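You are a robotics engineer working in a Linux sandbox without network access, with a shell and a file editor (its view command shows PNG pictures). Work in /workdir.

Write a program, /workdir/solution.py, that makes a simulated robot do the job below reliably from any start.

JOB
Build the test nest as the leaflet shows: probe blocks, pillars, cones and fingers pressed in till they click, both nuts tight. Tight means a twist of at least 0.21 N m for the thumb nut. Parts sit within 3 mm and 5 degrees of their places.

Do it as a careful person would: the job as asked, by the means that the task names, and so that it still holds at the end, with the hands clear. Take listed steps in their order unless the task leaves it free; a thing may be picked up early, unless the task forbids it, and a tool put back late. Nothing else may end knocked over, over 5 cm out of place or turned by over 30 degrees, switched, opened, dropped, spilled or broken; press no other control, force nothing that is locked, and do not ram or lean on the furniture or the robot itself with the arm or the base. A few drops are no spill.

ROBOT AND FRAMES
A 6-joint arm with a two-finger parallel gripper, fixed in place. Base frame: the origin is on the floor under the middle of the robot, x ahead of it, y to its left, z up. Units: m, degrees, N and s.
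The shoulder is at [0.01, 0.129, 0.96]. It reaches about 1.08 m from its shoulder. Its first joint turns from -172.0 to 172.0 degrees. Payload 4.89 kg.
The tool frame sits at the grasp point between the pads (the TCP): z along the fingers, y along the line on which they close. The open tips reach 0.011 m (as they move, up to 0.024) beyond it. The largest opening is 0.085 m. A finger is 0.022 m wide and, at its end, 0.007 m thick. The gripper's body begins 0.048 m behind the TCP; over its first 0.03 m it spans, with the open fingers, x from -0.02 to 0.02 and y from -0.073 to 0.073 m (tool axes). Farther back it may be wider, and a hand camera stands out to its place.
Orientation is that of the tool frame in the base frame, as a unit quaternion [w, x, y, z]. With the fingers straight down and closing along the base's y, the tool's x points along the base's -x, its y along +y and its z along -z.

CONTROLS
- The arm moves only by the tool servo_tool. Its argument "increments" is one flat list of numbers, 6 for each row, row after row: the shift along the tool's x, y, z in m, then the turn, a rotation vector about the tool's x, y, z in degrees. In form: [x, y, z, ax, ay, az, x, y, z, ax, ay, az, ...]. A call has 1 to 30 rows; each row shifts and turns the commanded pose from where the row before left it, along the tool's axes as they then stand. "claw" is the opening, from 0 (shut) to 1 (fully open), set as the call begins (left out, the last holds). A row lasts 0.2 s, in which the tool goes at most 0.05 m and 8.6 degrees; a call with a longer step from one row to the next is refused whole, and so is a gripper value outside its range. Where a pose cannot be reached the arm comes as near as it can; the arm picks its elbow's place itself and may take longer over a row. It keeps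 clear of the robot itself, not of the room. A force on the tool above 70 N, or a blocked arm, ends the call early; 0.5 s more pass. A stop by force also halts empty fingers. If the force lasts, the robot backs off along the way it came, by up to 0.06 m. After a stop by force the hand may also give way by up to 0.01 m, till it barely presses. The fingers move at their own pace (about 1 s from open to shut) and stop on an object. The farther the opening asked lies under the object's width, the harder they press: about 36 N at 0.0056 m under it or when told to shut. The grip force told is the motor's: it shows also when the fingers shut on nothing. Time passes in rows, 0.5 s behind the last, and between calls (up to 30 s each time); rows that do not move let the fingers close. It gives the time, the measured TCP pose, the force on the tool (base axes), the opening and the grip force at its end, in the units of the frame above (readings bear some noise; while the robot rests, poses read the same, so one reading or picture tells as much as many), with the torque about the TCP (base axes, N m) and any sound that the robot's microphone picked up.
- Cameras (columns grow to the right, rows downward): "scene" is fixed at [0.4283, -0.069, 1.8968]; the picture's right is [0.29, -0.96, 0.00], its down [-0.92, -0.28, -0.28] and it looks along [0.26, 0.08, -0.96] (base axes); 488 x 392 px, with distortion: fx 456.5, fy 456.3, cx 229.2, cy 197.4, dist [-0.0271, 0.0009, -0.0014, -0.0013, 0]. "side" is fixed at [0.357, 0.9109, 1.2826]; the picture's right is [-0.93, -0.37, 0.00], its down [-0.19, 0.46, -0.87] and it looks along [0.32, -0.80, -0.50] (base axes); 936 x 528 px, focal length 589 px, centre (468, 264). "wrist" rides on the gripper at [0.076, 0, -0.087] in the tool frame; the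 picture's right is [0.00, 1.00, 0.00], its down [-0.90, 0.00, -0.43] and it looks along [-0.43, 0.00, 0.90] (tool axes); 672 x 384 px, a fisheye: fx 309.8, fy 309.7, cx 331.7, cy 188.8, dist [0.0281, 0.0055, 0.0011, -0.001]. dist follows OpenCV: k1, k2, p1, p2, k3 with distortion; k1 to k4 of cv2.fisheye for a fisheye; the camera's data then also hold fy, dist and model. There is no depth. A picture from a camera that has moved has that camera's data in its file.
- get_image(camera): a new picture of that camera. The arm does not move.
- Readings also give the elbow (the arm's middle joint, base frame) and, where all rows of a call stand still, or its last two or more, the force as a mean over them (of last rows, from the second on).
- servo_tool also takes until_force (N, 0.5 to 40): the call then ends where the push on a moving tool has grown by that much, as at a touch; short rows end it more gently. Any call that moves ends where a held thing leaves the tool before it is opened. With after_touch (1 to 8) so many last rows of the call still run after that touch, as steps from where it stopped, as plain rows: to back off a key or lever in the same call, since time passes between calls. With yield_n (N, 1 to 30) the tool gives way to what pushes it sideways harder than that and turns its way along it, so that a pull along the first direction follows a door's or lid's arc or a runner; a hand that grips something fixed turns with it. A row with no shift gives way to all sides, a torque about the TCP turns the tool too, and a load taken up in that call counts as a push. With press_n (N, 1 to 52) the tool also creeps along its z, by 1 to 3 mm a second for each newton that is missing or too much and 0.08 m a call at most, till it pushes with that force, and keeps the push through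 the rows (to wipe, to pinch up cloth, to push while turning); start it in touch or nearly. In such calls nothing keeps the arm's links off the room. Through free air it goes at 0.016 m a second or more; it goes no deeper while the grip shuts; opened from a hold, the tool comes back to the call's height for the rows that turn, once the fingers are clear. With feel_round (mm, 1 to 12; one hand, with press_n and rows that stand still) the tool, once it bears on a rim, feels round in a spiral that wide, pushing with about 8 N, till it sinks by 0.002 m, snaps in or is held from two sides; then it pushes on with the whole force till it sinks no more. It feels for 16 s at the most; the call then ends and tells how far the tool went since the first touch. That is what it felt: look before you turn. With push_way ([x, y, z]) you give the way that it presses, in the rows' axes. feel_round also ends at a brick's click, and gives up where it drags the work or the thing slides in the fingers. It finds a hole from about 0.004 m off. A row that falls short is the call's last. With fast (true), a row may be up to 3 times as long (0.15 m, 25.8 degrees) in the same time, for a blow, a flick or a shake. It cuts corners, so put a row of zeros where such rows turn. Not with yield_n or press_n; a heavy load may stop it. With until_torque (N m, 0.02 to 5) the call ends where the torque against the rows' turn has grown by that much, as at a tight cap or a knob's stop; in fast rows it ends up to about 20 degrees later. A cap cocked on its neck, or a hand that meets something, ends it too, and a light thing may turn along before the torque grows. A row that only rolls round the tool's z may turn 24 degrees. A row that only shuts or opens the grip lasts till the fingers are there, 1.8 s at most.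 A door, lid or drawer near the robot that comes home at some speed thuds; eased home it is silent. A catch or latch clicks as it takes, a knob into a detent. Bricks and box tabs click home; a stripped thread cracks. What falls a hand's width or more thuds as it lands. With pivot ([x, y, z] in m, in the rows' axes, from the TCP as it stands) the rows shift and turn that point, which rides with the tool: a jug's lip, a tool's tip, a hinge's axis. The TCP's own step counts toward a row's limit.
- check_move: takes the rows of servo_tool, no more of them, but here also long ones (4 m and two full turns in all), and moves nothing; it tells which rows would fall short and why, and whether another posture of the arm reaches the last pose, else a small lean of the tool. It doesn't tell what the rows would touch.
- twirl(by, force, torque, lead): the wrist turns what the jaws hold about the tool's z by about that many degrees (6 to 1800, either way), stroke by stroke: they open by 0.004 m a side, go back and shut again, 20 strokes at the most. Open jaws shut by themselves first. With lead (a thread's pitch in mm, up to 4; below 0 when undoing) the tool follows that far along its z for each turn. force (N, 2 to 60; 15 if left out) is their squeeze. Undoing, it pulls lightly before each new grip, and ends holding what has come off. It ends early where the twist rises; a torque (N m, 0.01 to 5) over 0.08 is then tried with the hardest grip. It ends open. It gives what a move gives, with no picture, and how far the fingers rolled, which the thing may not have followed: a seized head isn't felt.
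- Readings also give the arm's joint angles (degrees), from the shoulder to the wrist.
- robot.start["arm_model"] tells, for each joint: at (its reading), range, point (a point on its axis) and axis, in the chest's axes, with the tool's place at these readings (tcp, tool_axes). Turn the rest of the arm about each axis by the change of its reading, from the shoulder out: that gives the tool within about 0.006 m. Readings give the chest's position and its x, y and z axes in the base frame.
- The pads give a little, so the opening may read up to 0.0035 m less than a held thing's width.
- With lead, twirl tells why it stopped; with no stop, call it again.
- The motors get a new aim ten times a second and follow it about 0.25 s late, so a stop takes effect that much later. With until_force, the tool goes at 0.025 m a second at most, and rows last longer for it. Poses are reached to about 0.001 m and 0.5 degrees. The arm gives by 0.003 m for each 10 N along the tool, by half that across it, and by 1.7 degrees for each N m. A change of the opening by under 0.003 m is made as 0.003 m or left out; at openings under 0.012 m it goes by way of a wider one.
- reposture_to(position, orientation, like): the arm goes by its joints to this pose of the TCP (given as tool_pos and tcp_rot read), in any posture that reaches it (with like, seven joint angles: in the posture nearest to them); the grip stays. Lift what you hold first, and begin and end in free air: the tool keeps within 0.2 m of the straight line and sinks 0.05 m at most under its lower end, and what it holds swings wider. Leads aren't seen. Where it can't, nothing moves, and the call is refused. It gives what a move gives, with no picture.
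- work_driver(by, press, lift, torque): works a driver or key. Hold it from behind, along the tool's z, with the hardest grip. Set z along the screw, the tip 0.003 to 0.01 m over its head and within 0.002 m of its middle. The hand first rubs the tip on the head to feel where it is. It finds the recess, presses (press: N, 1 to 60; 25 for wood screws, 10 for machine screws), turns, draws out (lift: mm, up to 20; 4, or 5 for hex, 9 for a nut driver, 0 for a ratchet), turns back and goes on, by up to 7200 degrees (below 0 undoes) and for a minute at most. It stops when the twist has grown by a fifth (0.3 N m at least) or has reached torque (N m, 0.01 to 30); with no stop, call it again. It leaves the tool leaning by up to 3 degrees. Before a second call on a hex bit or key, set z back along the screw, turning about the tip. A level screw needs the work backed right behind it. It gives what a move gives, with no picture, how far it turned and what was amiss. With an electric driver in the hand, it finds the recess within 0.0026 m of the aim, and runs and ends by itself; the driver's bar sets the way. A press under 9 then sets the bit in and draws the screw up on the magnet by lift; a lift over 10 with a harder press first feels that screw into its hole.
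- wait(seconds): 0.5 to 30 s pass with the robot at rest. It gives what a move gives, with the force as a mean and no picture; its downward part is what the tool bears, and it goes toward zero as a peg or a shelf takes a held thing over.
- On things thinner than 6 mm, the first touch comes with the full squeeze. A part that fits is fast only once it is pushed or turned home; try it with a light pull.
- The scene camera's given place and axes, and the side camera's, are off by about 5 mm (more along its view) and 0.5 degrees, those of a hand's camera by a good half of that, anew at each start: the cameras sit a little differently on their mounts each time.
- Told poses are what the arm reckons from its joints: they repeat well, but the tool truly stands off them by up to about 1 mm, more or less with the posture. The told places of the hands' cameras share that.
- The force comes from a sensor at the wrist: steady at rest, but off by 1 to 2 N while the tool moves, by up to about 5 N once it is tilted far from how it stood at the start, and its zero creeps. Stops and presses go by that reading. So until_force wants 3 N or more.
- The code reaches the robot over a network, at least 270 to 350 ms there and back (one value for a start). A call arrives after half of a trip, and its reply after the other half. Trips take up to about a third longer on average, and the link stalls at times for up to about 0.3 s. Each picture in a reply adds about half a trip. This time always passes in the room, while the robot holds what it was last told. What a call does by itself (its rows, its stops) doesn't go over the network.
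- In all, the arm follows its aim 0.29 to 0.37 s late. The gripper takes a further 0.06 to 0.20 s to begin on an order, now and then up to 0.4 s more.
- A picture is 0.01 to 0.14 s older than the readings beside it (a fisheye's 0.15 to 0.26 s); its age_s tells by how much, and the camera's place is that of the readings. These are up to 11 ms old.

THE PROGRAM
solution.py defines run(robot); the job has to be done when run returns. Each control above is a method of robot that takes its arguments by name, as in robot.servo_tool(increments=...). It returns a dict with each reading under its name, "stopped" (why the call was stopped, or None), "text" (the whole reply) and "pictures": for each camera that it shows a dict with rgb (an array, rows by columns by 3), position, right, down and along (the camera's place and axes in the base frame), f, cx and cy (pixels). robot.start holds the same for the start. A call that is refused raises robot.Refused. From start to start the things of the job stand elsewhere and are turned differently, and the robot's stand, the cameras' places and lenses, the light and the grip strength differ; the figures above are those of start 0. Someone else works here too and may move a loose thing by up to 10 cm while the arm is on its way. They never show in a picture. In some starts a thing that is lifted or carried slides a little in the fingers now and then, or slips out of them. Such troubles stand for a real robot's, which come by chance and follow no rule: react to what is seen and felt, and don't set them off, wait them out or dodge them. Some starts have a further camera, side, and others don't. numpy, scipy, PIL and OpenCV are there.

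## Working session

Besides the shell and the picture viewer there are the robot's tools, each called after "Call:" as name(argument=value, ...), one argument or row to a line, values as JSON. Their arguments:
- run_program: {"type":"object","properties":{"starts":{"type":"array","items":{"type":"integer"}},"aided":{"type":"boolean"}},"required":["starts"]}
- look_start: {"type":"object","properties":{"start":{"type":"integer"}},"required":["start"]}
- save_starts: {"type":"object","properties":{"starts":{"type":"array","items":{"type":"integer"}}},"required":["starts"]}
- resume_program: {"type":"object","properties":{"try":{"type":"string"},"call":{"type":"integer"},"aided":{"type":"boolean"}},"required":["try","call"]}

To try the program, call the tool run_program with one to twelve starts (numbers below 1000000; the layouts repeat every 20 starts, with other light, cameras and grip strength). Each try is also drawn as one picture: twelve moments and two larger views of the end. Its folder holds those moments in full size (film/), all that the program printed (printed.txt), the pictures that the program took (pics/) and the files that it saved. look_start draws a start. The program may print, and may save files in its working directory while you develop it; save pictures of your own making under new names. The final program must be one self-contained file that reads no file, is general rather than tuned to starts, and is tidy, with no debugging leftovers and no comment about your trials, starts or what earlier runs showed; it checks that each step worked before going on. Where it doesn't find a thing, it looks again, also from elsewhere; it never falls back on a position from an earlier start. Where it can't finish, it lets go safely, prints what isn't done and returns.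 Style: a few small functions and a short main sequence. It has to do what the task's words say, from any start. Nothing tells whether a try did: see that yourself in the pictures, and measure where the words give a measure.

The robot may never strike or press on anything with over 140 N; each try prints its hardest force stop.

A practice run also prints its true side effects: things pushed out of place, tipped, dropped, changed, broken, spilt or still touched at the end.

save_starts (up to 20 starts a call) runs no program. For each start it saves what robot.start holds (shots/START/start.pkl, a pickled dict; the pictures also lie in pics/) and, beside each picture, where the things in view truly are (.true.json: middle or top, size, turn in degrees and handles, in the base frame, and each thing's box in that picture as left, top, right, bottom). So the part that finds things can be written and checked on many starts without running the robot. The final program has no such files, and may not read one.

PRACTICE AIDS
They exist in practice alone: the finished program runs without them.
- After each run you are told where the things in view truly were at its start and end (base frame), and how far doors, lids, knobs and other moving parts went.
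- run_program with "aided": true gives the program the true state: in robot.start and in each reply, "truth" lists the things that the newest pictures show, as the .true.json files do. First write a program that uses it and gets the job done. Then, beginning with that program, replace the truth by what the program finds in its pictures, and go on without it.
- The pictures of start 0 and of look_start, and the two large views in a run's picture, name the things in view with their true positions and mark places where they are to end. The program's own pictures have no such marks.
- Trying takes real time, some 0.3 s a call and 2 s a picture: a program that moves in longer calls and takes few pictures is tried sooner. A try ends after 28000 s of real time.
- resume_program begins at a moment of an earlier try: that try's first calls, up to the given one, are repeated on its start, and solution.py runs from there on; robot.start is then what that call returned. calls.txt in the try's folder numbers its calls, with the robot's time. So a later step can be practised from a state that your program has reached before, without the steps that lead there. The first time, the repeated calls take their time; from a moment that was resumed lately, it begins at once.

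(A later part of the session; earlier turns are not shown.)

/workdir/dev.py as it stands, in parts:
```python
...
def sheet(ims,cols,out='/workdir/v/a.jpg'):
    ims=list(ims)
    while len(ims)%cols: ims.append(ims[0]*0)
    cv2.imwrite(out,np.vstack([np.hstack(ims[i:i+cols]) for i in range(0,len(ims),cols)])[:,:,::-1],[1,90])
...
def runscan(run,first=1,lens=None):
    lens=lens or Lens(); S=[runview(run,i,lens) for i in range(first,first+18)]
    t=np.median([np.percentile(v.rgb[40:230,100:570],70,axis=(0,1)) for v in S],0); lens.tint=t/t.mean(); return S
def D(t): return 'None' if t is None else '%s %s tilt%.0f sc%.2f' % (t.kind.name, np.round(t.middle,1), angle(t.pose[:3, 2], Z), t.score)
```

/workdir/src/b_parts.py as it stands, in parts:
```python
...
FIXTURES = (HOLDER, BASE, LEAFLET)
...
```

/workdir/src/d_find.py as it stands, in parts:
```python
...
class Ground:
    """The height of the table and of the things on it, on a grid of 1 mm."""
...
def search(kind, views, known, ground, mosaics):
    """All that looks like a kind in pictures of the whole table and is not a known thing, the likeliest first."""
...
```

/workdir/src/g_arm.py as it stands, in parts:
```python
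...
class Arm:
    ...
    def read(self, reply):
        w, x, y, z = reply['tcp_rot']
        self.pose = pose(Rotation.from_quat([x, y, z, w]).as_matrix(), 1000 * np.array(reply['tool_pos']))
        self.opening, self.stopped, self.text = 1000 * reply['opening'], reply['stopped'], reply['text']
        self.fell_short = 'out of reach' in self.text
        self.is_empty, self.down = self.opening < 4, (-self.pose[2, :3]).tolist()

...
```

Call:
run_program(
  starts=[81,86,87,89,92,93,94,95,80,83,98,91],
)

```text
start 81: the program ran to its end; ended at 1871 s after 662 calls; force stops 0; side effects: none; picture: runs/021_start81/film.png
truly, at the start (base frame, m): nest base middle [0.645, 0.11, 0.8], turned 92.0 degrees; carrier plate middle [0.542, -0.202, 0.771], turned -73.0 degrees; reference board middle [0.715, -0.105, 0.764], turned -90.0 degrees; spacer sleeve middle [0.819, -0.232, 0.76], turned -13.0 degrees; spacer sleeve middle [0.769, 0.048, 0.76], turned -58.0 degrees; press bar middle [0.495, 0.125, 0.762], turned -94.0 degrees; red probe block middle [0.532, 0.602, 0.75], turned 168.0 degrees; blue probe block middle [0.447, 0.332, 0.749], turned 15.0 degrees; yellow probe block middle [0.727, 0.577, 0.752], turned -120.0 degrees; support pillar middle [0.809, 0.428, 0.747], turned 37.0 degrees; support pillar middle [0.529, 0.286, 0.747], turned -11.0 degrees; support pillar middle [0.455, 0.294, 0.747], turned 80.0 degrees; support pillar middle [0.459, 0.392, 0.747], turned 43.0 degrees; guide cone middle [0.454, 0.488, 0.746], turned -154.0 degrees; guide cone middle [0.474, 0.568, 0.746], turned -38.0 degrees; guide cone middle [0.791, 0.571, 0.746], turned -89.0 degrees
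truly, at the end (base frame, m): nest base middle [0.644, 0.11, 0.8], turned 92.0 degrees; carrier plate middle [0.645, 0.11, 0.801], turned 92.0 degrees; reference board middle [0.645, 0.109, 0.802], turned 91.0 degrees; spacer sleeve middle [0.641, 0.208, 0.814], turned 47.0 degrees; spacer sleeve middle [0.649, 0.012, 0.813], turned -39.0 degrees; press bar middle [0.645, 0.11, 0.839], turned -88.0 degrees; red probe block middle [0.628, 0.069, 0.773], turned 92.0 degrees; blue probe block middle [0.672, 0.111, 0.773], turned 92.0 degrees; yellow probe block middle [0.621, 0.143, 0.773], turned -88.0 degrees; support pillar middle [0.59, 0.03, 0.769], turned 132.0 degrees; support pillar middle [0.705, 0.035, 0.769], turned -34.0 degrees; support pillar middle [0.584, 0.186, 0.769], turned 91.0 degrees; support pillar middle [0.699, 0.19, 0.769], turned -55.0 degrees; guide cone middle [0.617, 0.04, 0.8], turned 80.0 degrees; guide cone middle [0.672, 0.18, 0.8], turned -84.0 degrees; guide cone middle [0.585, 0.067, 0.8], turned 108.0 degrees
step 19 end

start 86: the program ran to its end; ended at 2055 s after 741 calls; force stops 0; side effects: none; picture: runs/021_start86/film.png
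truly, at the start (base frame, m): nest base middle [0.681, 0.105, 0.8], turned -86.0 degrees; carrier plate middle [0.537, -0.222, 0.771], turned -94.0 degrees; reference board middle [0.709, -0.184, 0.766], turned 95.0 degrees; spacer sleeve middle [0.607, -0.047, 0.76], turned -130.0 degrees; spacer sleeve middle [0.732, -0.071, 0.76], turned 151.0 degrees; press bar middle [0.484, 0.088, 0.762], turned -85.0 degrees; red probe block middle [0.82, 0.305, 0.75], turned -39.0 degrees; blue probe block middle [0.542, 0.518, 0.749], turned 78.0 degrees; yellow probe block middle [0.676, 0.553, 0.752], turned -55.0 degrees; support pillar middle [0.45, 0.446, 0.747], turned -138.0 degrees; support pillar middle [0.766, 0.34, 0.747], turned -99.0 degrees; support pillar middle [0.486, 0.51, 0.747], turned 143.0 degrees; support pillar middle [0.544, 0.048, 0.747], turned 19.0 degrees; guide cone middle [0.82, 0.403, 0.746], turned 131.0 degrees; guide cone middle [0.609, 0.518, 0.746], turned 113.0 degrees; guide cone middle [0.45, 0.405, 0.746], turned 167.0 degrees
truly, at the end (base frame, m): nest base middle [0.681, 0.105, 0.8], turned -86.0 degrees; carrier plate middle [0.681, 0.105, 0.801], turned -87.0 degrees; reference board middle [0.681, 0.106, 0.802], turned -87.0 degrees; spacer sleeve middle [0.675, 0.203, 0.814], turned -83.0 degrees; spacer sleeve middle [0.687, 0.008, 0.814], turned 176.0 degrees; press bar middle [0.68, 0.106, 0.84], turned -86.0 degrees; red probe block middle [0.696, 0.146, 0.773], turned 94.0 degrees; blue probe block middle [0.653, 0.104, 0.773], turned 94.0 degrees; yellow probe block middle [0.705, 0.073, 0.773], turned 94.0 degrees; support pillar middle [0.743, 0.031, 0.769], turned -59.0 degrees; support pillar middle [0.628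, 0.024, 0.769], turned -81.0 degrees; support pillar middle [0.734, 0.187, 0.769], turned -79.0 degrees; support pillar middle [0.618, 0.18, 0.769], turned 100.0 degrees; guide cone middle [0.655, 0.034, 0.8], turned 23.0 degrees; guide cone middle [0.707, 0.176, 0.8], turned 28.0 degrees; guide cone middle [0.74, 0.149, 0.8], turned 98.0 degrees
step 19 end

start 87: the program ran to its end; ended at 2310 s after 830 calls; force stops 0; side effects: none; picture: runs/021_start87/film.png
truly, at the start (base frame, m): nest base middle [0.655, -0.02, 0.8], turned -90.0 degrees; carrier plate middle [0.544, -0.299, 0.771], turned 88.0 degrees; reference board middle [0.734, -0.285, 0.764], turned -91.0 degrees; spacer sleeve middle [0.837, -0.511, 0.76], turned 8.0 degrees; spacer sleeve middle [0.778, -0.372, 0.749], turned -93.0 degrees; press bar middle [0.5, -0.02, 0.762], turned -90.0 degrees; red probe block middle [0.716, 0.387, 0.753], turned 75.0 degrees; blue probe block middle [0.495, 0.121, 0.749], turned -11.0 degrees; yellow probe block middle [0.665, 0.133, 0.754], turned -6.0 degrees; support pillar middle [0.79, 0.26, 0.747], turned -36.0 degrees; support pillar middle [0.544, 0.038, 0.747], turned -162.0 degrees; support pillar middle [0.447, -0.077, 0.747], turned 100.0 degrees; support pillar middle [0.453, 0.012, 0.747], turned 136.0 degrees; guide cone middle [0.543, 0.45, 0.746], turned -79.0 degrees; guide cone middle [0.59, 0.119, 0.746], turned 148.0 degrees; guide cone middle [0.775, 0.1, 0.746], turned -133.0 degrees
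truly, at the end (base frame, m): nest base middle [0.654, -0.02, 0.8], turned -90.0 degrees; carrier plate middle [0.654, -0.02, 0.801], turned -90.0 degrees; reference board middle [0.655, -0.02, 0.802], turned -90.0 degrees; spacer sleeve middle [0.655, 0.078, 0.814], turned 51.0 degrees; spacer sleeve middle [0.654, -0.118, 0.814], turned 46.0 degrees; press bar middle [0.654, -0.02, 0.84], turned -90.0 degrees; red probe block middle [0.673, 0.02, 0.773], turned 90.0 degrees; blue probe block middle [0.626, -0.02, 0.773], turned 90.0 degrees; yellow probe block middle [0.676, -0.054, 0.773], turned -90.0 degrees; support pillar middle [0.597, 0.058, 0.769], turned 55.0 degrees; support pillar middle [0.713, 0.058, 0.769], turned 49.0 degrees; support pillar middle [0.712, -0.098, 0.769], turned 58.0 degrees; support pillar middle [0.596, -0.098, 0.769], turned -139.0 degrees; guide cone middle [0.593, -0.059, 0.8], turned 7.0 degrees; guide cone middle [0.685, 0.049, 0.8], turned 145.0 degrees; guide cone middle [0.716, 0.02, 0.8], turned 88.0 degrees
step 19 end

start 89: the program ran to its end; ended at 1946 s after 661 calls; force stops 0; side effects: none; picture: runs/021_start89/film.png
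truly, at the start (base frame, m): nest base middle [0.781, -0.052, 0.8], turned -88.0 degrees; carrier plate middle [0.627, -0.34, 0.771], turned -92.0 degrees; reference board middle [0.785, -0.27, 0.764], turned -90.0 degrees; spacer sleeve middle [0.69, -0.484, 0.76], turned 151.0 degrees; spacer sleeve middle [0.929, -0.444, 0.76], turned -176.0 degrees; press bar middle [0.546, 0.008, 0.758], turned -94.0 degrees; red probe block middle [0.765, 0.441, 0.75], turned -147.0 degrees; blue probe block middle [0.619, 0.111, 0.749], turned 6.0 degrees; yellow probe block middle [0.657, -0.01, 0.752], turned -124.0 degrees; support pillar middle [0.531, 0.218, 0.747], turned 74.0 degrees; support pillar middle [0.619, 0.39, 0.747], turned 106.0 degrees; support pillar middle [0.837, 0.381, 0.747], turned -60.0 degrees; support pillar middle [0.61, -0.14, 0.747], turned -124.0 degrees; guide cone middle [0.86, 0.241, 0.746], turned -50.0 degrees; guide cone middle [0.69, 0.416, 0.746], turned 133.0 degrees; guide cone middle [0.7, 0.096, 0.746], turned -167.0 degrees
truly, at the end (base frame, m): nest base middle [0.781, -0.052, 0.8], turned -88.0 degrees; carrier plate middle [0.781, -0.052, 0.801], turned -88.0 degrees; reference board middle [0.78, -0.052, 0.802], turned -89.0 degrees; spacer sleeve middle [0.778, 0.046, 0.814], turned -125.0 degrees; spacer sleeve middle [0.784, -0.15, 0.814], turned -161.0 degrees; press bar middle [0.781, -0.052, 0.839], turned -88.0 degrees; red probe block middle [0.798, -0.011, 0.773], turned 92.0 degrees; blue probe block middle [0.753, -0.052, 0.773], turned 92.0 degrees; yellow probe block middle [0.804, -0.085, 0.773], turned 92.0 degrees; support pillar middle [0.72, 0.024, 0.769], turned 26.0 degrees; support pillar middle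 [0.836, 0.028, 0.769], turned 124.0 degrees; support pillar middle [0.725, -0.131, 0.769], turned 160.0 degrees; support pillar middle [0.841, -0.128, 0.769], turned -86.0 degrees; guide cone middle [0.841, -0.01, 0.8], turned 96.0 degrees; guide cone middle [0.72, -0.093, 0.8], turned 49.0 degrees; guide cone middle [0.753, -0.121, 0.8], turned 105.0 degrees
step 19 end

start 92: the program ran to its end; ended at 2550 s after 957 calls; force stops 0; side effects: none; picture: runs/021_start92/film.png
truly, at the start (base frame, m): nest base middle [0.734, 0.061, 0.8], turned -75.0 degrees; carrier plate middle [0.578, -0.225, 0.771], turned -89.0 degrees; reference board middle [0.758, -0.155, 0.764], turned -88.0 degrees; spacer sleeve middle [0.73, -0.378, 0.76], turned 148.0 degrees; spacer sleeve middle [0.557, -0.083, 0.76], turned 104.0 degrees; press bar middle [0.546, 0.098, 0.762], turned -91.0 degrees; red probe block middle [0.836, 0.333, 0.75], turned 51.0 degrees; blue probe block middle [0.501, 0.358, 0.749], turned -88.0 degrees; yellow probe block middle [0.728, 0.235, 0.754], turned 7.0 degrees; support pillar middle [0.579, 0.492, 0.747], turned 115.0 degrees; support pillar middle [0.503, 0.445, 0.747], turned -21.0 degrees; support pillar middle [0.8, 0.47, 0.747], turned -74.0 degrees; support pillar middle [0.679, 0.527, 0.747], turned -50.0 degrees; guide cone middle [0.594, 0.209, 0.746], turned 16.0 degrees; guide cone middle [0.771, 0.538, 0.746], turned 170.0 degrees; guide cone middle [0.839, 0.261, 0.746], turned -1.0 degrees
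truly, at the end (base frame, m): nest base middle [0.733, 0.064, 0.8], turned -75.0 degrees; carrier plate middle [0.733, 0.063, 0.801], turned -75.0 degrees; reference board middle [0.734, 0.063, 0.802], turned -75.0 degrees; spacer sleeve middle [0.76, -0.031, 0.814], turned -140.0 degrees; spacer sleeve middle [0.708, 0.158, 0.814], turned 173.0 degrees; press bar middle [0.733, 0.063, 0.84], turned -75.0 degrees; red probe block middle [0.74, 0.107, 0.773], turned 105.0 degrees; blue probe block middle [0.706, 0.056, 0.773], turned 105.0 degrees; yellow probe block middle [0.764, 0.037, 0.773], turned -75.0 degrees; support pillar middle [0.81, 0.004, 0.769], turned 64.0 degrees; support pillar middle [0.769, 0.154, 0.769], turned 65.0 degrees; support pillar middle [0.698, -0.027, 0.769], turned -149.0 degrees; support pillar middle [0.657, 0.124, 0.769], turned 104.0 degrees; guide cone middle [0.782, 0.118, 0.8], turned 20.0 degrees; guide cone middle [0.744, 0.138, 0.8], turned 58.0 degrees; guide cone middle [0.722, -0.011, 0.8], turned 66.0 degrees
step 16 cap time

start 93: the program ran to its end; ended at 2272 s after 838 calls; force stops 0; side effects: none; picture: runs/021_start93/film.png
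truly, at the start (base frame, m): nest base middle [0.698, -0.086, 0.8], turned -93.0 degrees; carrier plate middle [0.595, -0.355, 0.771], turned -90.0 degrees; reference board middle [0.766, -0.311, 0.764], turned -72.0 degrees; spacer sleeve middle [0.792, -0.42, 0.768], turned 155.0 degrees; spacer sleeve middle [0.497, -0.271, 0.76], turned 106.0 degrees; press bar middle [0.535, -0.098, 0.761], turned -99.0 degrees; red probe block middle [0.822, 0.085, 0.75], turned 113.0 degrees; blue probe block middle [0.884, 0.238, 0.749], turned 172.0 degrees; yellow probe block middle [0.685, 0.14, 0.767], turned -90.0 degrees; support pillar middle [0.729, 0.087, 0.747], turned -15.0 degrees; support pillar middle [0.599, 0.061, 0.747], turned -132.0 degrees; support pillar middle [0.852, 0.165, 0.747], turned -1.0 degrees; support pillar middle [0.645, 0.332, 0.747], turned 163.0 degrees; guide cone middle [0.9, 0.297, 0.746], turned -41.0 degrees; guide cone middle [0.486, 0.267, 0.746], turned 108.0 degrees; guide cone middle [0.497, 0.184, 0.746], turned 113.0 degrees
truly, at the end (base frame, m): nest base middle [0.698, -0.086, 0.8], turned -93.0 degrees; carrier plate middle [0.698, -0.086, 0.801], turned -93.0 degrees; reference board middle [0.698, -0.086, 0.802], turned -93.0 degrees; spacer sleeve middle [0.693, -0.183, 0.814], turned -160.0 degrees; spacer sleeve middle [0.702, 0.013, 0.814], turned 169.0 degrees; press bar middle [0.697, -0.086, 0.84], turned -93.0 degrees; red probe block middle [0.718, -0.047, 0.773], turned 87.0 degrees; blue probe block middle [0.67, -0.084, 0.773], turned 87.0 degrees; yellow probe block middle [0.718, -0.121, 0.773], turned -93.0 degrees; support pillar middle [0.752, -0.166, 0.769], turned -82.0 degrees; support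 pillar middle [0.76, -0.011, 0.769], turned -76.0 degrees; support pillar middle [0.636, -0.161, 0.769], turned 115.0 degrees; support pillar middle [0.644, -0.005, 0.769], turned 33.0 degrees; guide cone middle [0.762, -0.049, 0.8], turned 50.0 degrees; guide cone middle [0.635, -0.122, 0.8], turned 92.0 degrees; guide cone middle [0.732, -0.018, 0.8], turned 108.0 degrees
step 18 cap moves18

start 94: the program ran to its end; ended at 1837 s after 610 calls; force stops 0; side effects: none; picture: runs/021_start94/film.png
truly, at the start (base frame, m): nest base middle [0.778, 0.047, 0.8], turned 89.0 degrees; carrier plate middle [0.629, -0.224, 0.771], turned -86.0 degrees; reference board middle [0.792, -0.2, 0.763], turned 178.0 degrees; spacer sleeve middle [0.66, -0.37, 0.76], turned 31.0 degrees; spacer sleeve middle [0.923, -0.274, 0.76], turned 93.0 degrees; press bar middle [0.636, 0.053, 0.762], turned -99.0 degrees; red probe block middle [0.55, 0.217, 0.75], turned 60.0 degrees; blue probe block middle [0.541, 0.134, 0.749], turned -36.0 degrees; yellow probe block middle [0.735, 0.29, 0.767], turned -90.0 degrees; support pillar middle [0.564, 0.47, 0.747], turned 27.0 degrees; support pillar middle [0.649, 0.534, 0.747], turned 135.0 degrees; support pillar middle [0.762, 0.225, 0.747], turned -79.0 degrees; support pillar middle [0.891, 0.179, 0.747], turned -63.0 degrees; guide cone middle [0.548, 0.37, 0.746], turned -64.0 degrees; guide cone middle [0.622, 0.189, 0.746], turned 179.0 degrees; guide cone middle [0.68, 0.201, 0.746], turned 70.0 degrees
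truly, at the end (base frame, m): nest base middle [0.777, 0.047, 0.8], turned 88.0 degrees; carrier plate middle [0.777, 0.046, 0.801], turned 88.0 degrees; reference board middle [0.778, 0.046, 0.802], turned 88.0 degrees; spacer sleeve middle [0.775, -0.051, 0.814], turned 79.0 degrees; spacer sleeve middle [0.781, 0.144, 0.814], turned -176.0 degrees; press bar middle [0.778, 0.046, 0.84], turned -92.0 degrees; red probe block middle [0.758, 0.007, 0.773], turned 88.0 degrees; blue probe block middle [0.805, 0.045, 0.773], turned 88.0 degrees; yellow probe block middle [0.756, 0.081, 0.773], turned -92.0 degrees; support pillar middle [0.833, -0.033, 0.769], turned -99.0 degrees; support pillar middle [0.722, 0.126, 0.769], turned 93.0 degrees; support pillar middle [0.717, -0.03, 0.769], turned 148.0 degrees; support pillar middle [0.838, 0.123, 0.769], turned 112.0 degrees; guide cone middle [0.81, 0.114, 0.8], turned 105.0 degrees; guide cone middle [0.745, -0.022, 0.8], turned 43.0 degrees; guide cone middle [0.715, 0.008, 0.8], turned 75.0 degrees
step 19 end

start 95: the program ran to its end; ended at 2083 s after 753 calls; force stops 0; side effects: none; picture: runs/021_start95/film.png
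truly, at the start (base frame, m): nest base middle [0.655, 0.08, 0.8], turned -90.0 degrees; carrier plate middle [0.509, -0.332, 0.769], turned 101.0 degrees; reference board middle [0.693, -0.138, 0.764], turned -37.0 degrees; spacer sleeve middle [0.869, -0.16, 0.76], turned 0.0 degrees; spacer sleeve middle [0.819, -0.37, 0.76], turned -42.0 degrees; press bar middle [0.443, 0.113, 0.746], turned -93.0 degrees; red probe block middle [0.429, 0.35, 0.75], turned 162.0 degrees; blue probe block middle [0.787, 0.248, 0.749], turned 13.0 degrees; yellow probe block middle [0.773, 0.417, 0.752], turned -112.0 degrees; support pillar middle [0.504, 0.227, 0.747], turned 49.0 degrees; support pillar middle [0.581, 0.222, 0.747], turned 101.0 degrees; support pillar middle [0.787, 0.38, 0.747], turned 141.0 degrees; support pillar middle [0.552, 0.488, 0.747], turned 23.0 degrees; guide cone middle [0.468, 0.5, 0.746], turned 77.0 degrees; guide cone middle [0.786, 0.19, 0.746], turned 134.0 degrees; guide cone middle [0.442, 0.402, 0.746], turned -167.0 degrees
truly, at the end (base frame, m): nest base middle [0.655, 0.08, 0.8], turned -90.0 degrees; carrier plate middle [0.655, 0.08, 0.801], turned -90.0 degrees; reference board middle [0.654, 0.08, 0.802], turned -90.0 degrees; spacer sleeve middle [0.655, -0.018, 0.814], turned 23.0 degrees; spacer sleeve middle [0.654, 0.178, 0.814], turned 20.0 degrees; press bar middle [0.655, 0.079, 0.84], turned -90.0 degrees; red probe block middle [0.673, 0.12, 0.773], turned 90.0 degrees; blue probe block middle [0.627, 0.08, 0.773], turned 90.0 degrees; yellow probe block middle [0.677, 0.046, 0.773], turned -90.0 degrees; support pillar middle [0.713, 0.003, 0.769], turned -67.0 degrees; support pillar middle [0.712, 0.159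, 0.769], turned 84.0 degrees; support pillar middle [0.596, 0.158, 0.769], turned 103.0 degrees; support pillar middle [0.597, 0.002, 0.769], turned -45.0 degrees; guide cone middle [0.625, 0.011, 0.8], turned -50.0 degrees; guide cone middle [0.716, 0.12, 0.8], turned 97.0 degrees; guide cone middle [0.685, 0.149, 0.8], turned 105.0 degrees
step 19 end

start 80: the program ran to its end; ended at 2484 s after 901 calls; force stops 0; side effects: none; picture: runs/021_start80/film.png
truly, at the start (base frame, m): nest base middle [0.768, 0.058, 0.8], turned 87.0 degrees; carrier plate middle [0.613, -0.345, 0.765], turned -123.0 degrees; reference board middle [0.833, -0.15, 0.764], turned -92.0 degrees; spacer sleeve middle [0.889, -0.442, 0.76], turned -172.0 degrees; spacer sleeve middle [0.928, -0.258, 0.76], turned -155.0 degrees; press bar middle [0.636, 0.062, 0.762], turned -90.0 degrees; red probe block middle [0.55, 0.274, 0.75], turned -127.0 degrees; blue probe block middle [0.525, 0.399, 0.749], turned -163.0 degrees; yellow probe block middle [0.878, 0.246, 0.752], turned 115.0 degrees; support pillar middle [0.56, 0.335, 0.747], turned 92.0 degrees; support pillar middle [0.73, 0.482, 0.747], turned 169.0 degrees; support pillar middle [0.693, 0.483, 0.747], turned -25.0 degrees; support pillar middle [0.528, 0.218, 0.747], turned -149.0 degrees; guide cone middle [0.643, 0.512, 0.746], turned -155.0 degrees; guide cone middle [0.589, 0.507, 0.746], turned -166.0 degrees; guide cone middle [0.555, 0.144, 0.746], turned -72.0 degrees
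truly, at the end (base frame, m): nest base middle [0.768, 0.058, 0.8], turned 87.0 degrees; carrier plate middle [0.768, 0.058, 0.801], turned 87.0 degrees; reference board middle [0.769, 0.057, 0.803], turned 87.0 degrees; spacer sleeve middle [0.772, 0.156, 0.814], turned -116.0 degrees; spacer sleeve middle [0.763, -0.039, 0.814], turned -100.0 degrees; press bar middle [0.768, 0.059, 0.839], turned -93.0 degrees; red probe block middle [0.748, 0.019, 0.773], turned -93.0 degrees; blue probe block middle [0.796, 0.057, 0.773], turned 87.0 degrees; yellow probe block middle [0.748, 0.093, 0.774], turned 87.0 degrees; support pillar middle [0.706, -0.017, 0.769], turned 167.0 degrees; support pillar middle [0.714, 0.139, 0.769], turned 73.0 degrees; support pillar middle [0.822, -0.022, 0.769], turned 173.0 degrees; support pillar middle [0.829, 0.134, 0.769], turned 99.0 degrees; guide cone middle [0.705, 0.021, 0.8], turned 110.0 degrees; guide cone middle [0.735, -0.01, 0.8], turned 92.0 degrees; guide cone middle [0.801, 0.125, 0.8], turned 86.0 degrees
step 19 end

start 83: the program ran to its end; ended at 1366 s after 513 calls; force stops 0; side effects: none; picture: runs/021_start83/film.png
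truly, at the start (base frame, m): nest base middle [0.745, 0.083, 0.8], turned -93.0 degrees; carrier plate middle [0.619, -0.174, 0.771], turned -85.0 degrees; reference board middle [0.819, -0.125, 0.764], turned -102.0 degrees; spacer sleeve middle [0.897, -0.318, 0.76], turned 63.0 degrees; spacer sleeve middle [0.899, -0.269, 0.76], turned -70.0 degrees; press bar middle [0.614, 0.103, 0.762], turned -95.0 degrees; red probe block middle [0.849, 0.251, 0.753], turned -18.0 degrees; blue probe block middle [0.526, 0.314, 0.749], turned 84.0 degrees; yellow probe block middle [0.958, 0.401, 0.752], turned 96.0 degrees; support pillar middle [0.544, 0.256, 0.747], turned -171.0 degrees; support pillar middle [0.865, 0.381, 0.747], turned 42.0 degrees; support pillar middle [0.689, 0.235, 0.747], turned -1.0 degrees; support pillar middle [0.881, 0.268, 0.747], turned 142.0 degrees; guide cone middle [0.783, 0.515, 0.746], turned 95.0 degrees; guide cone middle [0.55, 0.384, 0.746], turned -53.0 degrees; guide cone middle [0.544, 0.084, 0.746], turned -114.0 degrees
truly, at the end (base frame, m): nest base middle [0.733, 0.063, 0.8], turned -89.0 degrees; carrier plate middle [0.619, -0.174, 0.771], turned -85.0 degrees; reference board middle [0.819, -0.125, 0.764], turned -102.0 degrees; spacer sleeve middle [0.897, -0.318, 0.76], turned 63.0 degrees; spacer sleeve middle [0.899, -0.269, 0.76], turned -70.0 degrees; press bar middle [0.614, 0.103, 0.762], turned -95.0 degrees; red probe block middle [0.75, 0.103, 0.773], turned 91.0 degrees; blue probe block middle [0.705, 0.062, 0.773], turned 91.0 degrees; yellow probe block middle [0.755, 0.029, 0.773], turned 91.0 degrees; support pillar middle [0.666, 0.436, 0.763], turned -146.0 degrees; support pillar middle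 [0.865, 0.381, 0.747], turned 42.0 degrees; support pillar middle [0.792, -0.015, 0.769], turned -130.0 degrees; support pillar middle [0.79, 0.141, 0.769], turned -47.0 degrees; guide cone middle [0.783, 0.515, 0.746], turned 95.0 degrees; guide cone middle [0.55, 0.384, 0.746], turned -53.0 degrees; guide cone middle [0.544, 0.084, 0.746], turned -114.0 degrees
step 5 cap moves5

start 98: the program ran to its end; ended at 295 s after 186 calls; force stops 0; side effects: none; picture: runs/021_start98/film.png
truly, at the start (base frame, m): nest base middle [0.616, 0.078, 0.8], turned -85.0 degrees; carrier plate middle [0.488, -0.209, 0.771], turned -86.0 degrees; reference board middle [0.659, -0.136, 0.764], turned -82.0 degrees; spacer sleeve middle [0.902, -0.268, 0.76], turned 5.0 degrees; spacer sleeve middle [0.553, -0.371, 0.76], turned 103.0 degrees; press bar middle [0.408, 0.042, 0.755], turned 92.0 degrees; red probe block middle [0.78, 0.329, 0.75], turned -5.0 degrees; blue probe block middle [0.434, 0.462, 0.767], turned -139.0 degrees; yellow probe block middle [0.479, 0.585, 0.752], turned -119.0 degrees; support pillar middle [0.375, 0.49, 0.747], turned 132.0 degrees; support pillar middle [0.515, 0.511, 0.747], turned 126.0 degrees; support pillar middle [0.405, 0.219, 0.747], turned 60.0 degrees; support pillar middle [0.698, 0.234, 0.747], turned -173.0 degrees; guide cone middle [0.756, 0.411, 0.746], turned 48.0 degrees; guide cone middle [0.499, -0.034, 0.746], turned -154.0 degrees; guide cone middle [0.453, 0.206, 0.746], turned -15.0 degrees
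truly, at the end (base frame, m): nest base middle [0.616, 0.078, 0.8], turned -85.0 degrees; carrier plate middle [0.488, -0.209, 0.771], turned -86.0 degrees; reference board middle [0.659, -0.136, 0.764], turned -82.0 degrees; spacer sleeve middle [0.902, -0.268, 0.76], turned 5.0 degrees; spacer sleeve middle [0.553, -0.371, 0.76], turned 103.0 degrees; press bar middle [0.408, 0.042, 0.755], turned 92.0 degrees; red probe block middle [0.78, 0.329, 0.75], turned -5.0 degrees; blue probe block middle [0.434, 0.462, 0.767], turned -139.0 degrees; yellow probe block middle [0.479, 0.585, 0.752], turned -119.0 degrees; support pillar middle [0.375, 0.49, 0.747], turned 132.0 degrees; support pillar middle [0.515, 0.511, 0.747], turned 126.0 degrees; support pillar middle [0.405, 0.219, 0.747], turned 60.0 degrees; support pillar middle [0.698, 0.234, 0.747], turned -173.0 degrees; guide cone middle [0.756, 0.411, 0.746], turned 48.0 degrees; guide cone middle [0.499, -0.034, 0.746], turned -154.0 degrees; guide cone middle [0.453, 0.206, 0.746], turned -15.0 degrees
step -1 end

start 91: the program ran to its end; ended at 2054 s after 735 calls; force stops 0; side effects: none; picture: runs/021_start91/film.png
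truly, at the start (base frame, m): nest base middle [0.805, -0.07, 0.8], turned -90.0 degrees; carrier plate middle [0.638, -0.332, 0.771], turned -71.0 degrees; reference board middle [0.829, -0.286, 0.764], turned -73.0 degrees; spacer sleeve middle [0.896, -0.598, 0.76], turned 129.0 degrees; spacer sleeve middle [0.794, -0.525, 0.76], turned 53.0 degrees; press bar middle [0.674, -0.076, 0.762], turned 92.0 degrees; red probe block middle [0.741, 0.343, 0.75], turned 31.0 degrees; blue probe block middle [0.811, 0.372, 0.749], turned 171.0 degrees; yellow probe block middle [0.596, 0.037, 0.752], turned -148.0 degrees; support pillar middle [0.607, 0.138, 0.747], turned 126.0 degrees; support pillar middle [0.581, 0.078, 0.747], turned 57.0 degrees; support pillar middle [0.92, 0.145, 0.747], turned 175.0 degrees; support pillar middle [0.907, -0.111, 0.747], turned 82.0 degrees; guide cone middle [0.588, 0.253, 0.746], turned -172.0 degrees; guide cone middle [0.604, 0.167, 0.746], turned -98.0 degrees; guide cone middle [0.95, 0.222, 0.746], turned 67.0 degrees
truly, at the end (base frame, m): nest base middle [0.804, -0.069, 0.8], turned -90.0 degrees; carrier plate middle [0.803, -0.069, 0.801], turned -90.0 degrees; reference board middle [0.804, -0.069, 0.802], turned -90.0 degrees; spacer sleeve middle [0.804, -0.168, 0.814], turned 172.0 degrees; spacer sleeve middle [0.804, 0.029, 0.814], turned 131.0 degrees; press bar middle [0.804, -0.07, 0.84], turned 90.0 degrees; red probe block middle [0.822, -0.029, 0.773], turned 90.0 degrees; blue probe block middle [0.776, -0.069, 0.773], turned 90.0 degrees; yellow probe block middle [0.826, -0.103, 0.773], turned 90.0 degrees; support pillar middle [0.862, -0.147, 0.769], turned -81.0 degrees; support pillar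 middle [0.862, 0.009, 0.769], turned -100.0 degrees; support pillar middle [0.746, -0.147, 0.769], turned -100.0 degrees; support pillar middle [0.746, 0.009, 0.769], turned 125.0 degrees; guide cone middle [0.834, 0.0, 0.8], turned 127.0 degrees; guide cone middle [0.865, -0.029, 0.8], turned 97.0 degrees; guide cone middle [0.773, -0.138, 0.8], turned 20.0 degrees
step 19 end
```

```bash
cd /workdir; for d in runs/021_*; do f=$d/out.txt; echo "== $d snaps $(grep -c 'snap' $f) tight $(grep -c 'rose to the torque' $f) surveys $(grep -c '  survey' $f) moves $(grep -c '  move ' $f) $(tail -1 $f)"; grep -E '^Trying|^Looking|^Stopped|crack' $f | cut -c1-110 | sed 's/the arm was stopped on its way: stopped in//' | uniq -c; grep RECHECK $f | awk '{printf "%s ",$2}'; echo; done; grep RECHECK runs/021_start81/out.txt
```

```text
== runs/021_start80 snaps 13 tight 6 surveys 1 moves 46 END step 19 t2484 real4619 cpu193 end
      1 Trying again:  row 26: the held thing left the tool; the commanded p
      1 Trying again: the red block has slipped out.
      1 Trying again:  row 8: the held thing left the tool; the commanded po
      1 Trying again:  row 5: the held thing left the tool; the commanded po
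0.0 0.0 
== runs/021_start81 snaps 13 tight 6 surveys 1 moves 33 END step 19 t1871 real3749 cpu134 end
      1 Trying again: the fingers shut to 0.0 mm on the cone.
0.0 0.0 
== runs/021_start83 snaps 5 tight 0 surveys 1 moves 22 END step 5 t1365 real2352 cpu88 cap moves5
      9 Trying again: the pillar did not click.

== runs/021_start86 snaps 13 tight 6 surveys 2 moves 34 END step 19 t2055 real4022 cpu179 end
      1 Trying again: the fingers stopped 4 mm short of the pillar.
0.0 0.0 
== runs/021_start87 snaps 13 tight 6 surveys 2 moves 40 END step 19 t2310 real4220 cpu159 end
      1 Trying again: the pillar did not click.
      1 Trying again: the fingers stopped 9 mm short of the pillar.
      1 Trying again: the pillar did not click.
0.0 0.0 
== runs/021_start89 snaps 13 tight 6 surveys 1 moves 33 END step 19 t1946 real3685 cpu116 end
      1 Trying again: the pillar did not click.
0.0 1.0 
== runs/021_start91 snaps 13 tight 6 surveys 1 moves 36 END step 19 t2054 real3876 cpu132 end
      1 Trying again: the carrier plate did not go down.
1.0 1.0 
== runs/021_start92 snaps 11 tight 0 surveys 3 moves 43 END step 16 t2550 real5237 cpu193 cap time
      1 Trying again:  row 30: the held thing left the tool; the commanded p
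      1 Trying again: the pillar did not click.
      1 Trying again:  row 6: the held thing left the tool; the commanded po
      1 Trying again: the fingers shut to 0.0 mm on the thumb nut.
      1 Trying again:  row 11: the held thing left the tool; the commanded p
      1 Trying again: the fingers stopped 9 mm short of the thumb nut.
      2 Trying again: the thumb nut did not go onto its rod.
      1 Trying again: the thumb nut has slipped out.
      2 Trying again: the thumb nut did not go onto its rod.

== runs/021_start93 snaps 11 tight 2 surveys 1 moves 45 END step 18 t2271 real3895 cpu237 cap moves18
      1 Trying again:  row 16: the held thing left the tool; the commanded p
      1 Trying again: the fingers stopped 11 mm short of the press bar.
      1 Trying again: the fingers shut to 0.0 mm on the press bar.

== runs/021_start94 snaps 13 tight 6 surveys 1 moves 31 END step 19 t1837 real3606 cpu102 end
0.0 0.0 
== runs/021_start95 snaps 13 tight 6 surveys 1 moves 38 END step 19 t2083 real3910 cpu142 end
      1 Trying again: the pillar did not click.
      1 Trying again: the fingers shut to 0.0 mm on the cone.
      1 Trying again: the fingers stopped 6 mm short of the thumb nut.
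0.0 0.0 
== runs/021_start98 snaps 0 tight 0 surveys 0 moves 0 END step -1 t295 real479 cpu20 end
      1 Looking again: the base was not found.
      4 Looking again: the holder was not found.
      1 Stopped: the base, the holder and the leaflet were not all found. Not fitted: red block, yellow block, blue bl

RECHECK 0.0 ning: 0.0428 | grip_force: 0.0 | joint angles: [-12.0, 22.3, 0.0, 105.8, 128.5, 90.0, -13.3] | elbow: [0.2189, -0.027, 1.3532] | chest position: [-0.0002, -0.0, 0.96] | chest axes: [[1.0, 0.0, 0.0], [0.0, 1.0, 0.0], [0.0, 0.0, 1.0]] | fingers rolled: 0.0 | strokes: 2 | stopped: the twist at the wrist rose to the torque asked for
RECHECK 0.0  | opening: 0.0428 | grip_force: 0.1 | joint angles: [7.2, 25.9, 0.0, 99.7, 125.1, 90.0, 97.5] | elbow: [0.244, 0.0301, 1.342] | chest position: [-0.0002, -0.0, 0.96] | chest axes: [[1.0, 0.0, 0.0], [0.0, 1.0, 0.0], [0.0, 0.0, 1.0]] | fingers rolled: 0.0 | strokes: 2 | stopped: the twist at the wrist rose to the torque asked for
```

```bash
cd /workdir; export OMP_NUM_THREADS=1; cat > t48.py <<'EOF'
exec(open('dev.py').read())
ims=[]
for first in (1,19):
    S=runscan('021_start98',first); g=Ground([]); mos={}; known=[]
    for k in FIXTURES:
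        F=search(k,S,known,g,mos); print([D(t) for t in F[:2]]); known+=F[:1] if F and F[0].score>.44 else []
    ims.append(np.clip(mos[(24,3)][0][::-1,::-1]*190,0,255).astype(np.uint8))
sheet(ims,2)
EOF
timeout 500 python t48.py; python lg.py 021_start83 3 5 | cut -c1-200 | head -70
```

```text
['holder [555.2 361.3 747.5] tilt0 sc0.55', 'holder [350.4  -9.  747.5] tilt0 sc0.16']
['base [616.4  77.  750.5] tilt0 sc0.38', 'base [ 602.8 -162.9  750.5] tilt0 sc0.23']
['leaflet [871.1  63.  871.4] tilt0 sc0.68', 'leaflet [689.1  36.4 871.4] tilt0 sc0.47']
['holder [551.9 356.7 747.5] tilt0 sc0.39', 'holder [417.2 357.9 747.5] tilt0 sc0.31']
['base [615.6  74.6 750.5] tilt0 sc0.41', 'base [615.4 362.8 750.5] tilt0 sc0.25']
['leaflet [883.8  62.7 871.4] tilt0 sc0.67', 'leaflet [617.5 -94.3 871.4] tilt0 sc0.62']
== 021_start83
STEP 3 pillar c171 t404 real653 cpu48
 track holder [ 1.3 1.1 -0. 0. -0. 0. ]
 inspect p49 pillar [884.5 264.6 746.8] tilt90 yaw-39 sc0.85 -> pillar [884.3 264.9 747. ] tilt90 yaw-39 sc0.80
 move pillar set_down goal [-6.2 5.8 7. ] up-0.0 w14 worth1.00 short0.0 spread5 pick tilt0 cam0.0 slant0 at [884.3 264.9 764.3]
 - c181 t434 n3 {claw: 0.0} p[884.1 264.7 764.5] F[-0.4, -0.2, 1.0] o14.1 
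 aim p50 held [-0. 0.7 -0.6 -0.1 -0. -0. ] sc0.46>0.64 T [700.9 358. 779.5]
 - c186 t446 n2 {until_force: 4} p[701. 357.7 780. ] F[-0.2, -0.1, 1.1] o14.1 r 2: TOUCH 
 inspect p52 pillar [700.9 358. 762. ] tilt90 yaw-150 sc1.00 -> pillar [701.6 358.7 762. ] tilt90 yaw-151 sc0.88
 move pillar press_in goal [-78. 58. 0.] up1.0 w14 worth0.84 short0.0 spread5 pick tilt30 cam-0.5 slant60 at [691.8 353.2 781.6]
 - c197 t468 n3 {claw: 0.0} p[691.9 353.3 782.5] F[-0.7, -0.9, 0.6] o13.5 
 aim p53 held [-0. 0.6 -1.2 -0.5 -0. -0. ] sc0.53>0.79 T [816.7 138.7 784.6]
 - c203 t485 n2 {press_n: 25, feel_round: 4} p[816.8 138.9 782.7] F[1.6, 1.6, 2.1] o13.5 r 2: SANK | went: [0.0006, -0.0004, -0.0085] | heard: snap | r 2: SANK
STEP 4 pillar c205 t488 real769 cpu54
 track holder [-1.2 -1. 0. -0. 0. 0. ]
 inspect p55 pillar [685.6 233.6 745. ] tilt92 yaw-179 sc0.81 -> pillar [685.5 234. 747. ] tilt90 yaw179 sc0.79
 move pillar set_down goal [10.8 1.2 7. ] up0.0 w34 worth0.66 short0.0 spread5 pick tilt0 cam0.0 slant0 at [690.2 232. 763.2]
 - c214 t512 n3 {claw: 0.0} p[690.5 232.3 763.2] F[-0.4, 0.1, 1.2] o33.9 
 aim p56 held [ 0.2 0. -0.1 -0. 0. 0. ] sc0.76>0.75 T [700.9 354.3 778.2]
 - c219 t521 n2 {until_force: 4} p[700.5 354.1 779.2] F[-0.1, 0.1, 1.1] o33.9 r 2: TOUCH 
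 inspect p58 pillar [700. 359.2 762. ] tilt90 yaw120 sc1.00 -> pillar [695.7 355. 762. ] tilt90 yaw122 sc0.80
 move pillar press_in goal [78. 58. 0.] up1.0 w14 worth0.84 short0.0 spread5 pick tilt30 cam-0.5 slant60 at [689.7 364.6 781.6]
 - c230 t545 n3 {claw: 0.0} p[690. 364.7 782.3] F[-1.1, -0.4, 1.0] o14.1 
 aim p59 held [-0.1 0.6 -0.4 -0.2 0. -0. ] sc0.59>0.75 T [796.6 -19. 784.7]
 - c236 t566 n2 {press_n: 25, feel_round: 4} p[795.6 -18.2 782.7] F[1.2, 1.1, 1.1] o14.1 r 2: SANK | went: [-0.0012, 0.001, -0.0109] | heard: snap | r 2: SANK
STEP 5 pillar c238 t569 real869 cpu58
 inspect p61 pillar [548.9 256.1 746.8] tilt90 yaw9 sc0.80 -> pillar [548.4 255.9 746.9] tilt90 yaw9 sc0.83
 move pillar press_in goal [-78. -58. 0.] up1.0 w14 worth0.72 short0.0 spread5 pick tilt40 cam0.6 slant50 at [561.4 257.9 765.7]
 - c247 t589 n3 {claw: 0.0} p[561.4 257.2 765.5] F[1.2, 0.6, 1.7] o14.1 
 aim p62 held [-0.1 -0.5 -0.5 -0. 0. -0. ] sc0.55>0.56 T [673.1 165. 786.6]
 - c252 t607 n2 {press_n: 25, feel_round: 4} p[670.3 166.4 783.8] F[-1.1, -0.1, 0.7] o13.5 r 2: SANK | went: [-0.0033, 0.0014, -0.0125] | r 2: SANK
 aim p63 held [-0.1 1.2 1.3 0.1 -0. -0. ] sc0.24>0.46 T [673.1 165. 786.6]
 - c257 t631 n2 {press_n: 25, feel_round: 6} p[672. 159.2 792.7] F[1.0, -0.4, 5.4] o13.5 | went: [-0.0019, -0.0056, -0.0024]
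 aim p64 held [-0.1 1.4 3. -0. 0. -0. ] sc0.21>0.68 T [558.3 257.6 764.1]
 - c262 t642 n3 {until_force: 4} p[558.6 258.1 769.3] F[1.8, 0.6, 2.7] o13.5 r 2: TOUCH 
Trying again: the pillar did not click.
 inspect p66 pillar [548.4 255.9 746.9] tilt90 yaw9 sc1.00 -> pillar [545.4 254.9 747. ] tilt90 yaw9 sc0.85
 move pillar set_down goal [-75. -40. 0.] up1.0 w14 worth0.72 short0.0 spread5 pick tilt40 cam0.6 slant50 at [558.4 257. 765.8]
 - c273 t663 n3 {claw: 0.0} p[558.2 257.2 765.6] F[1.4, 0.4, 1.5] o13.5 
 aim p67 held [-0.1 -0.4 -0.5 -0. 0. -0. ] sc0.41>0.37 T [646.8 429.4 780.5]
 - c278 t674 n5 {until_force: 4} p[647. 429.1 780.7] F[-1.3, -0.5, 2.2] o13.5
 inspect p69 pillar [664.8 434.1 767.5] tilt0 yaw105 sc1.00 -> pillar [666. 433.5 767.2] tilt0 yaw-1 sc0.81
 move pillar press_in goal [-78. -58. 0.] up1.0 w14 worth1.00 short0.0 spread5 pick tilt0 cam0.0 slant0 at [666. 433.5 783. ]
 - c289 t698 n3 {claw: 0.0} p[666.3 433. 782.9] F[-0.2, -0.1, 0.8] o14.1 
 aim p70 held [ 0.1 -0.5 -0.8 -0.2 -0. -0. ] sc0.74>0.74 T [692.1 163.4 789.2]
 - c294 t724 n2 {press_n: 25, feel_round: 4} p[691.5 163. 798.4] F[2.6, 0.4, 6.7] o14.1 | went: [-0.0003, -0.0007, -0.0003]
 aim p71 held [ 0. -1.1 -1. -0.4 -0. -0. ] sc0.75>0.78 T [692.1 163.4 789.2]
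 - c299 t747 n2 {press_n: 25, feel_round: 6} p[690.7 157.2 798.1] F[2.6, -1.1, 6.1] o14.1 | went: [-0.0013, -0.0065, -0.0004]
 aim p72 held [-0. -0.5 0.2 -0.1 0. 0. ] sc0.64>0.69 T [666. 433. 782.9]
 - c304 t757 n5 {until_force: 4} p[666.4 433. 782.1] F[0.2, 0.5, 1.1] o14.1
Trying again: the pillar did not click.
 inspect p76 pillar [666. 433.5 767.2] tilt0 yaw-1 sc1.00 -> pillar [666.6 433.6 767.4] tilt0 yaw-0 sc0.82
 move pillar press_in goal [-78. -58. 0.] up1.0 w14 worth1.00 short0.0 spread5 pick tilt0 cam0.0 slant0 at [666.6 433.6 783.2]
 - c320 t787 n3 {claw: 0.0} p[666.4 433.7 783.5] F[-2.7, 0.1, 1.0] o14.1 
 aim p77 held [ 0. -1. -1.8 -0.4 -0. -0. ] sc0.72>0.76 T [691.6 163.7 789.6]
 - c325 t813 n2 {press_n: 25, feel_round: 4} p[691.4 164. 798.8] F[1.6, 2.1, 7.1] o13.5 | went: [-0.0003, -0.0003, -0.0005]
 aim p78 held [ 0.1 -0.8 -1.1 -0.3 -0. -0. ] sc0.76>0.78 T [691.6 163.7 789.6]
 - c330 t836 n2 {press_n: 25, feel_round: 6} p[685.1 165. 798.5] F[-2.0, -2.0, 7.0] o13.5 | went: [-0.006, 0.0014, -0.0003]
 aim p79 held [-0. -0.6 0. -0.1 0. -0. ] sc0.70>0.74 T [666.6 433.7 783.5]
 - c335 t846 n6 {until_force: 4} p[665.9 433.9 783. ] F[-0.4, 0.2, 0.7] o13.5
Trying again: the pillar did not click.
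 inspect p81 pillar [666.6 433.6 767.4] tilt0 yaw-0 sc1.00 -> pillar [666.4 434.1 767.4] tilt0 yaw3 sc0.80
 move pillar press_in goal [-78. -58. 0.] up1.0 w14 worth1.00 short0.0 spread5 pick tilt0 cam0.0 slant0 at [666.4 434.1 783.2]
 - c346 t867 n3 {claw: 0.0} p[666.5 434.7 783.5] F[-0.9, 0.2, 1.1] o14.1 
 aim p82 held [ 0. -0.5 -1.7 -0.3 -0. -0. ] sc0.64>0.75 T [691.3 164. 789.6]
 - c351 t892 n2 {press_n: 25, feel_round: 4} p[690.9 164.6 798.9] F[-0.5, -2.5, 8.1] o14.1 | went: [0.0, 0.0004, -0.0004]
 aim p83 held [ 0.1 -1. -0.9 -0.3 -0. -0. ] sc0.74>0.77 T [691.3 164. 789.6]
 - c356 t916 n2 {press_n: 25, feel_round: 6} p[685.3 164.6 798.4] F[-1.4, -3.9, 9.3] o13.5 | went: [-0.0061, 0.0007, -0.0004]
 aim p84 held [ 0. -0.3 0.5 -0. 0. 0. ] sc0.66>0.71 T [666.4 434.7 783.5]
 - c361 t925 n5 {until_force: 4} p[666.1 434.6 782.9] F[-0.4, -0.3, 1.1] o13.5
```

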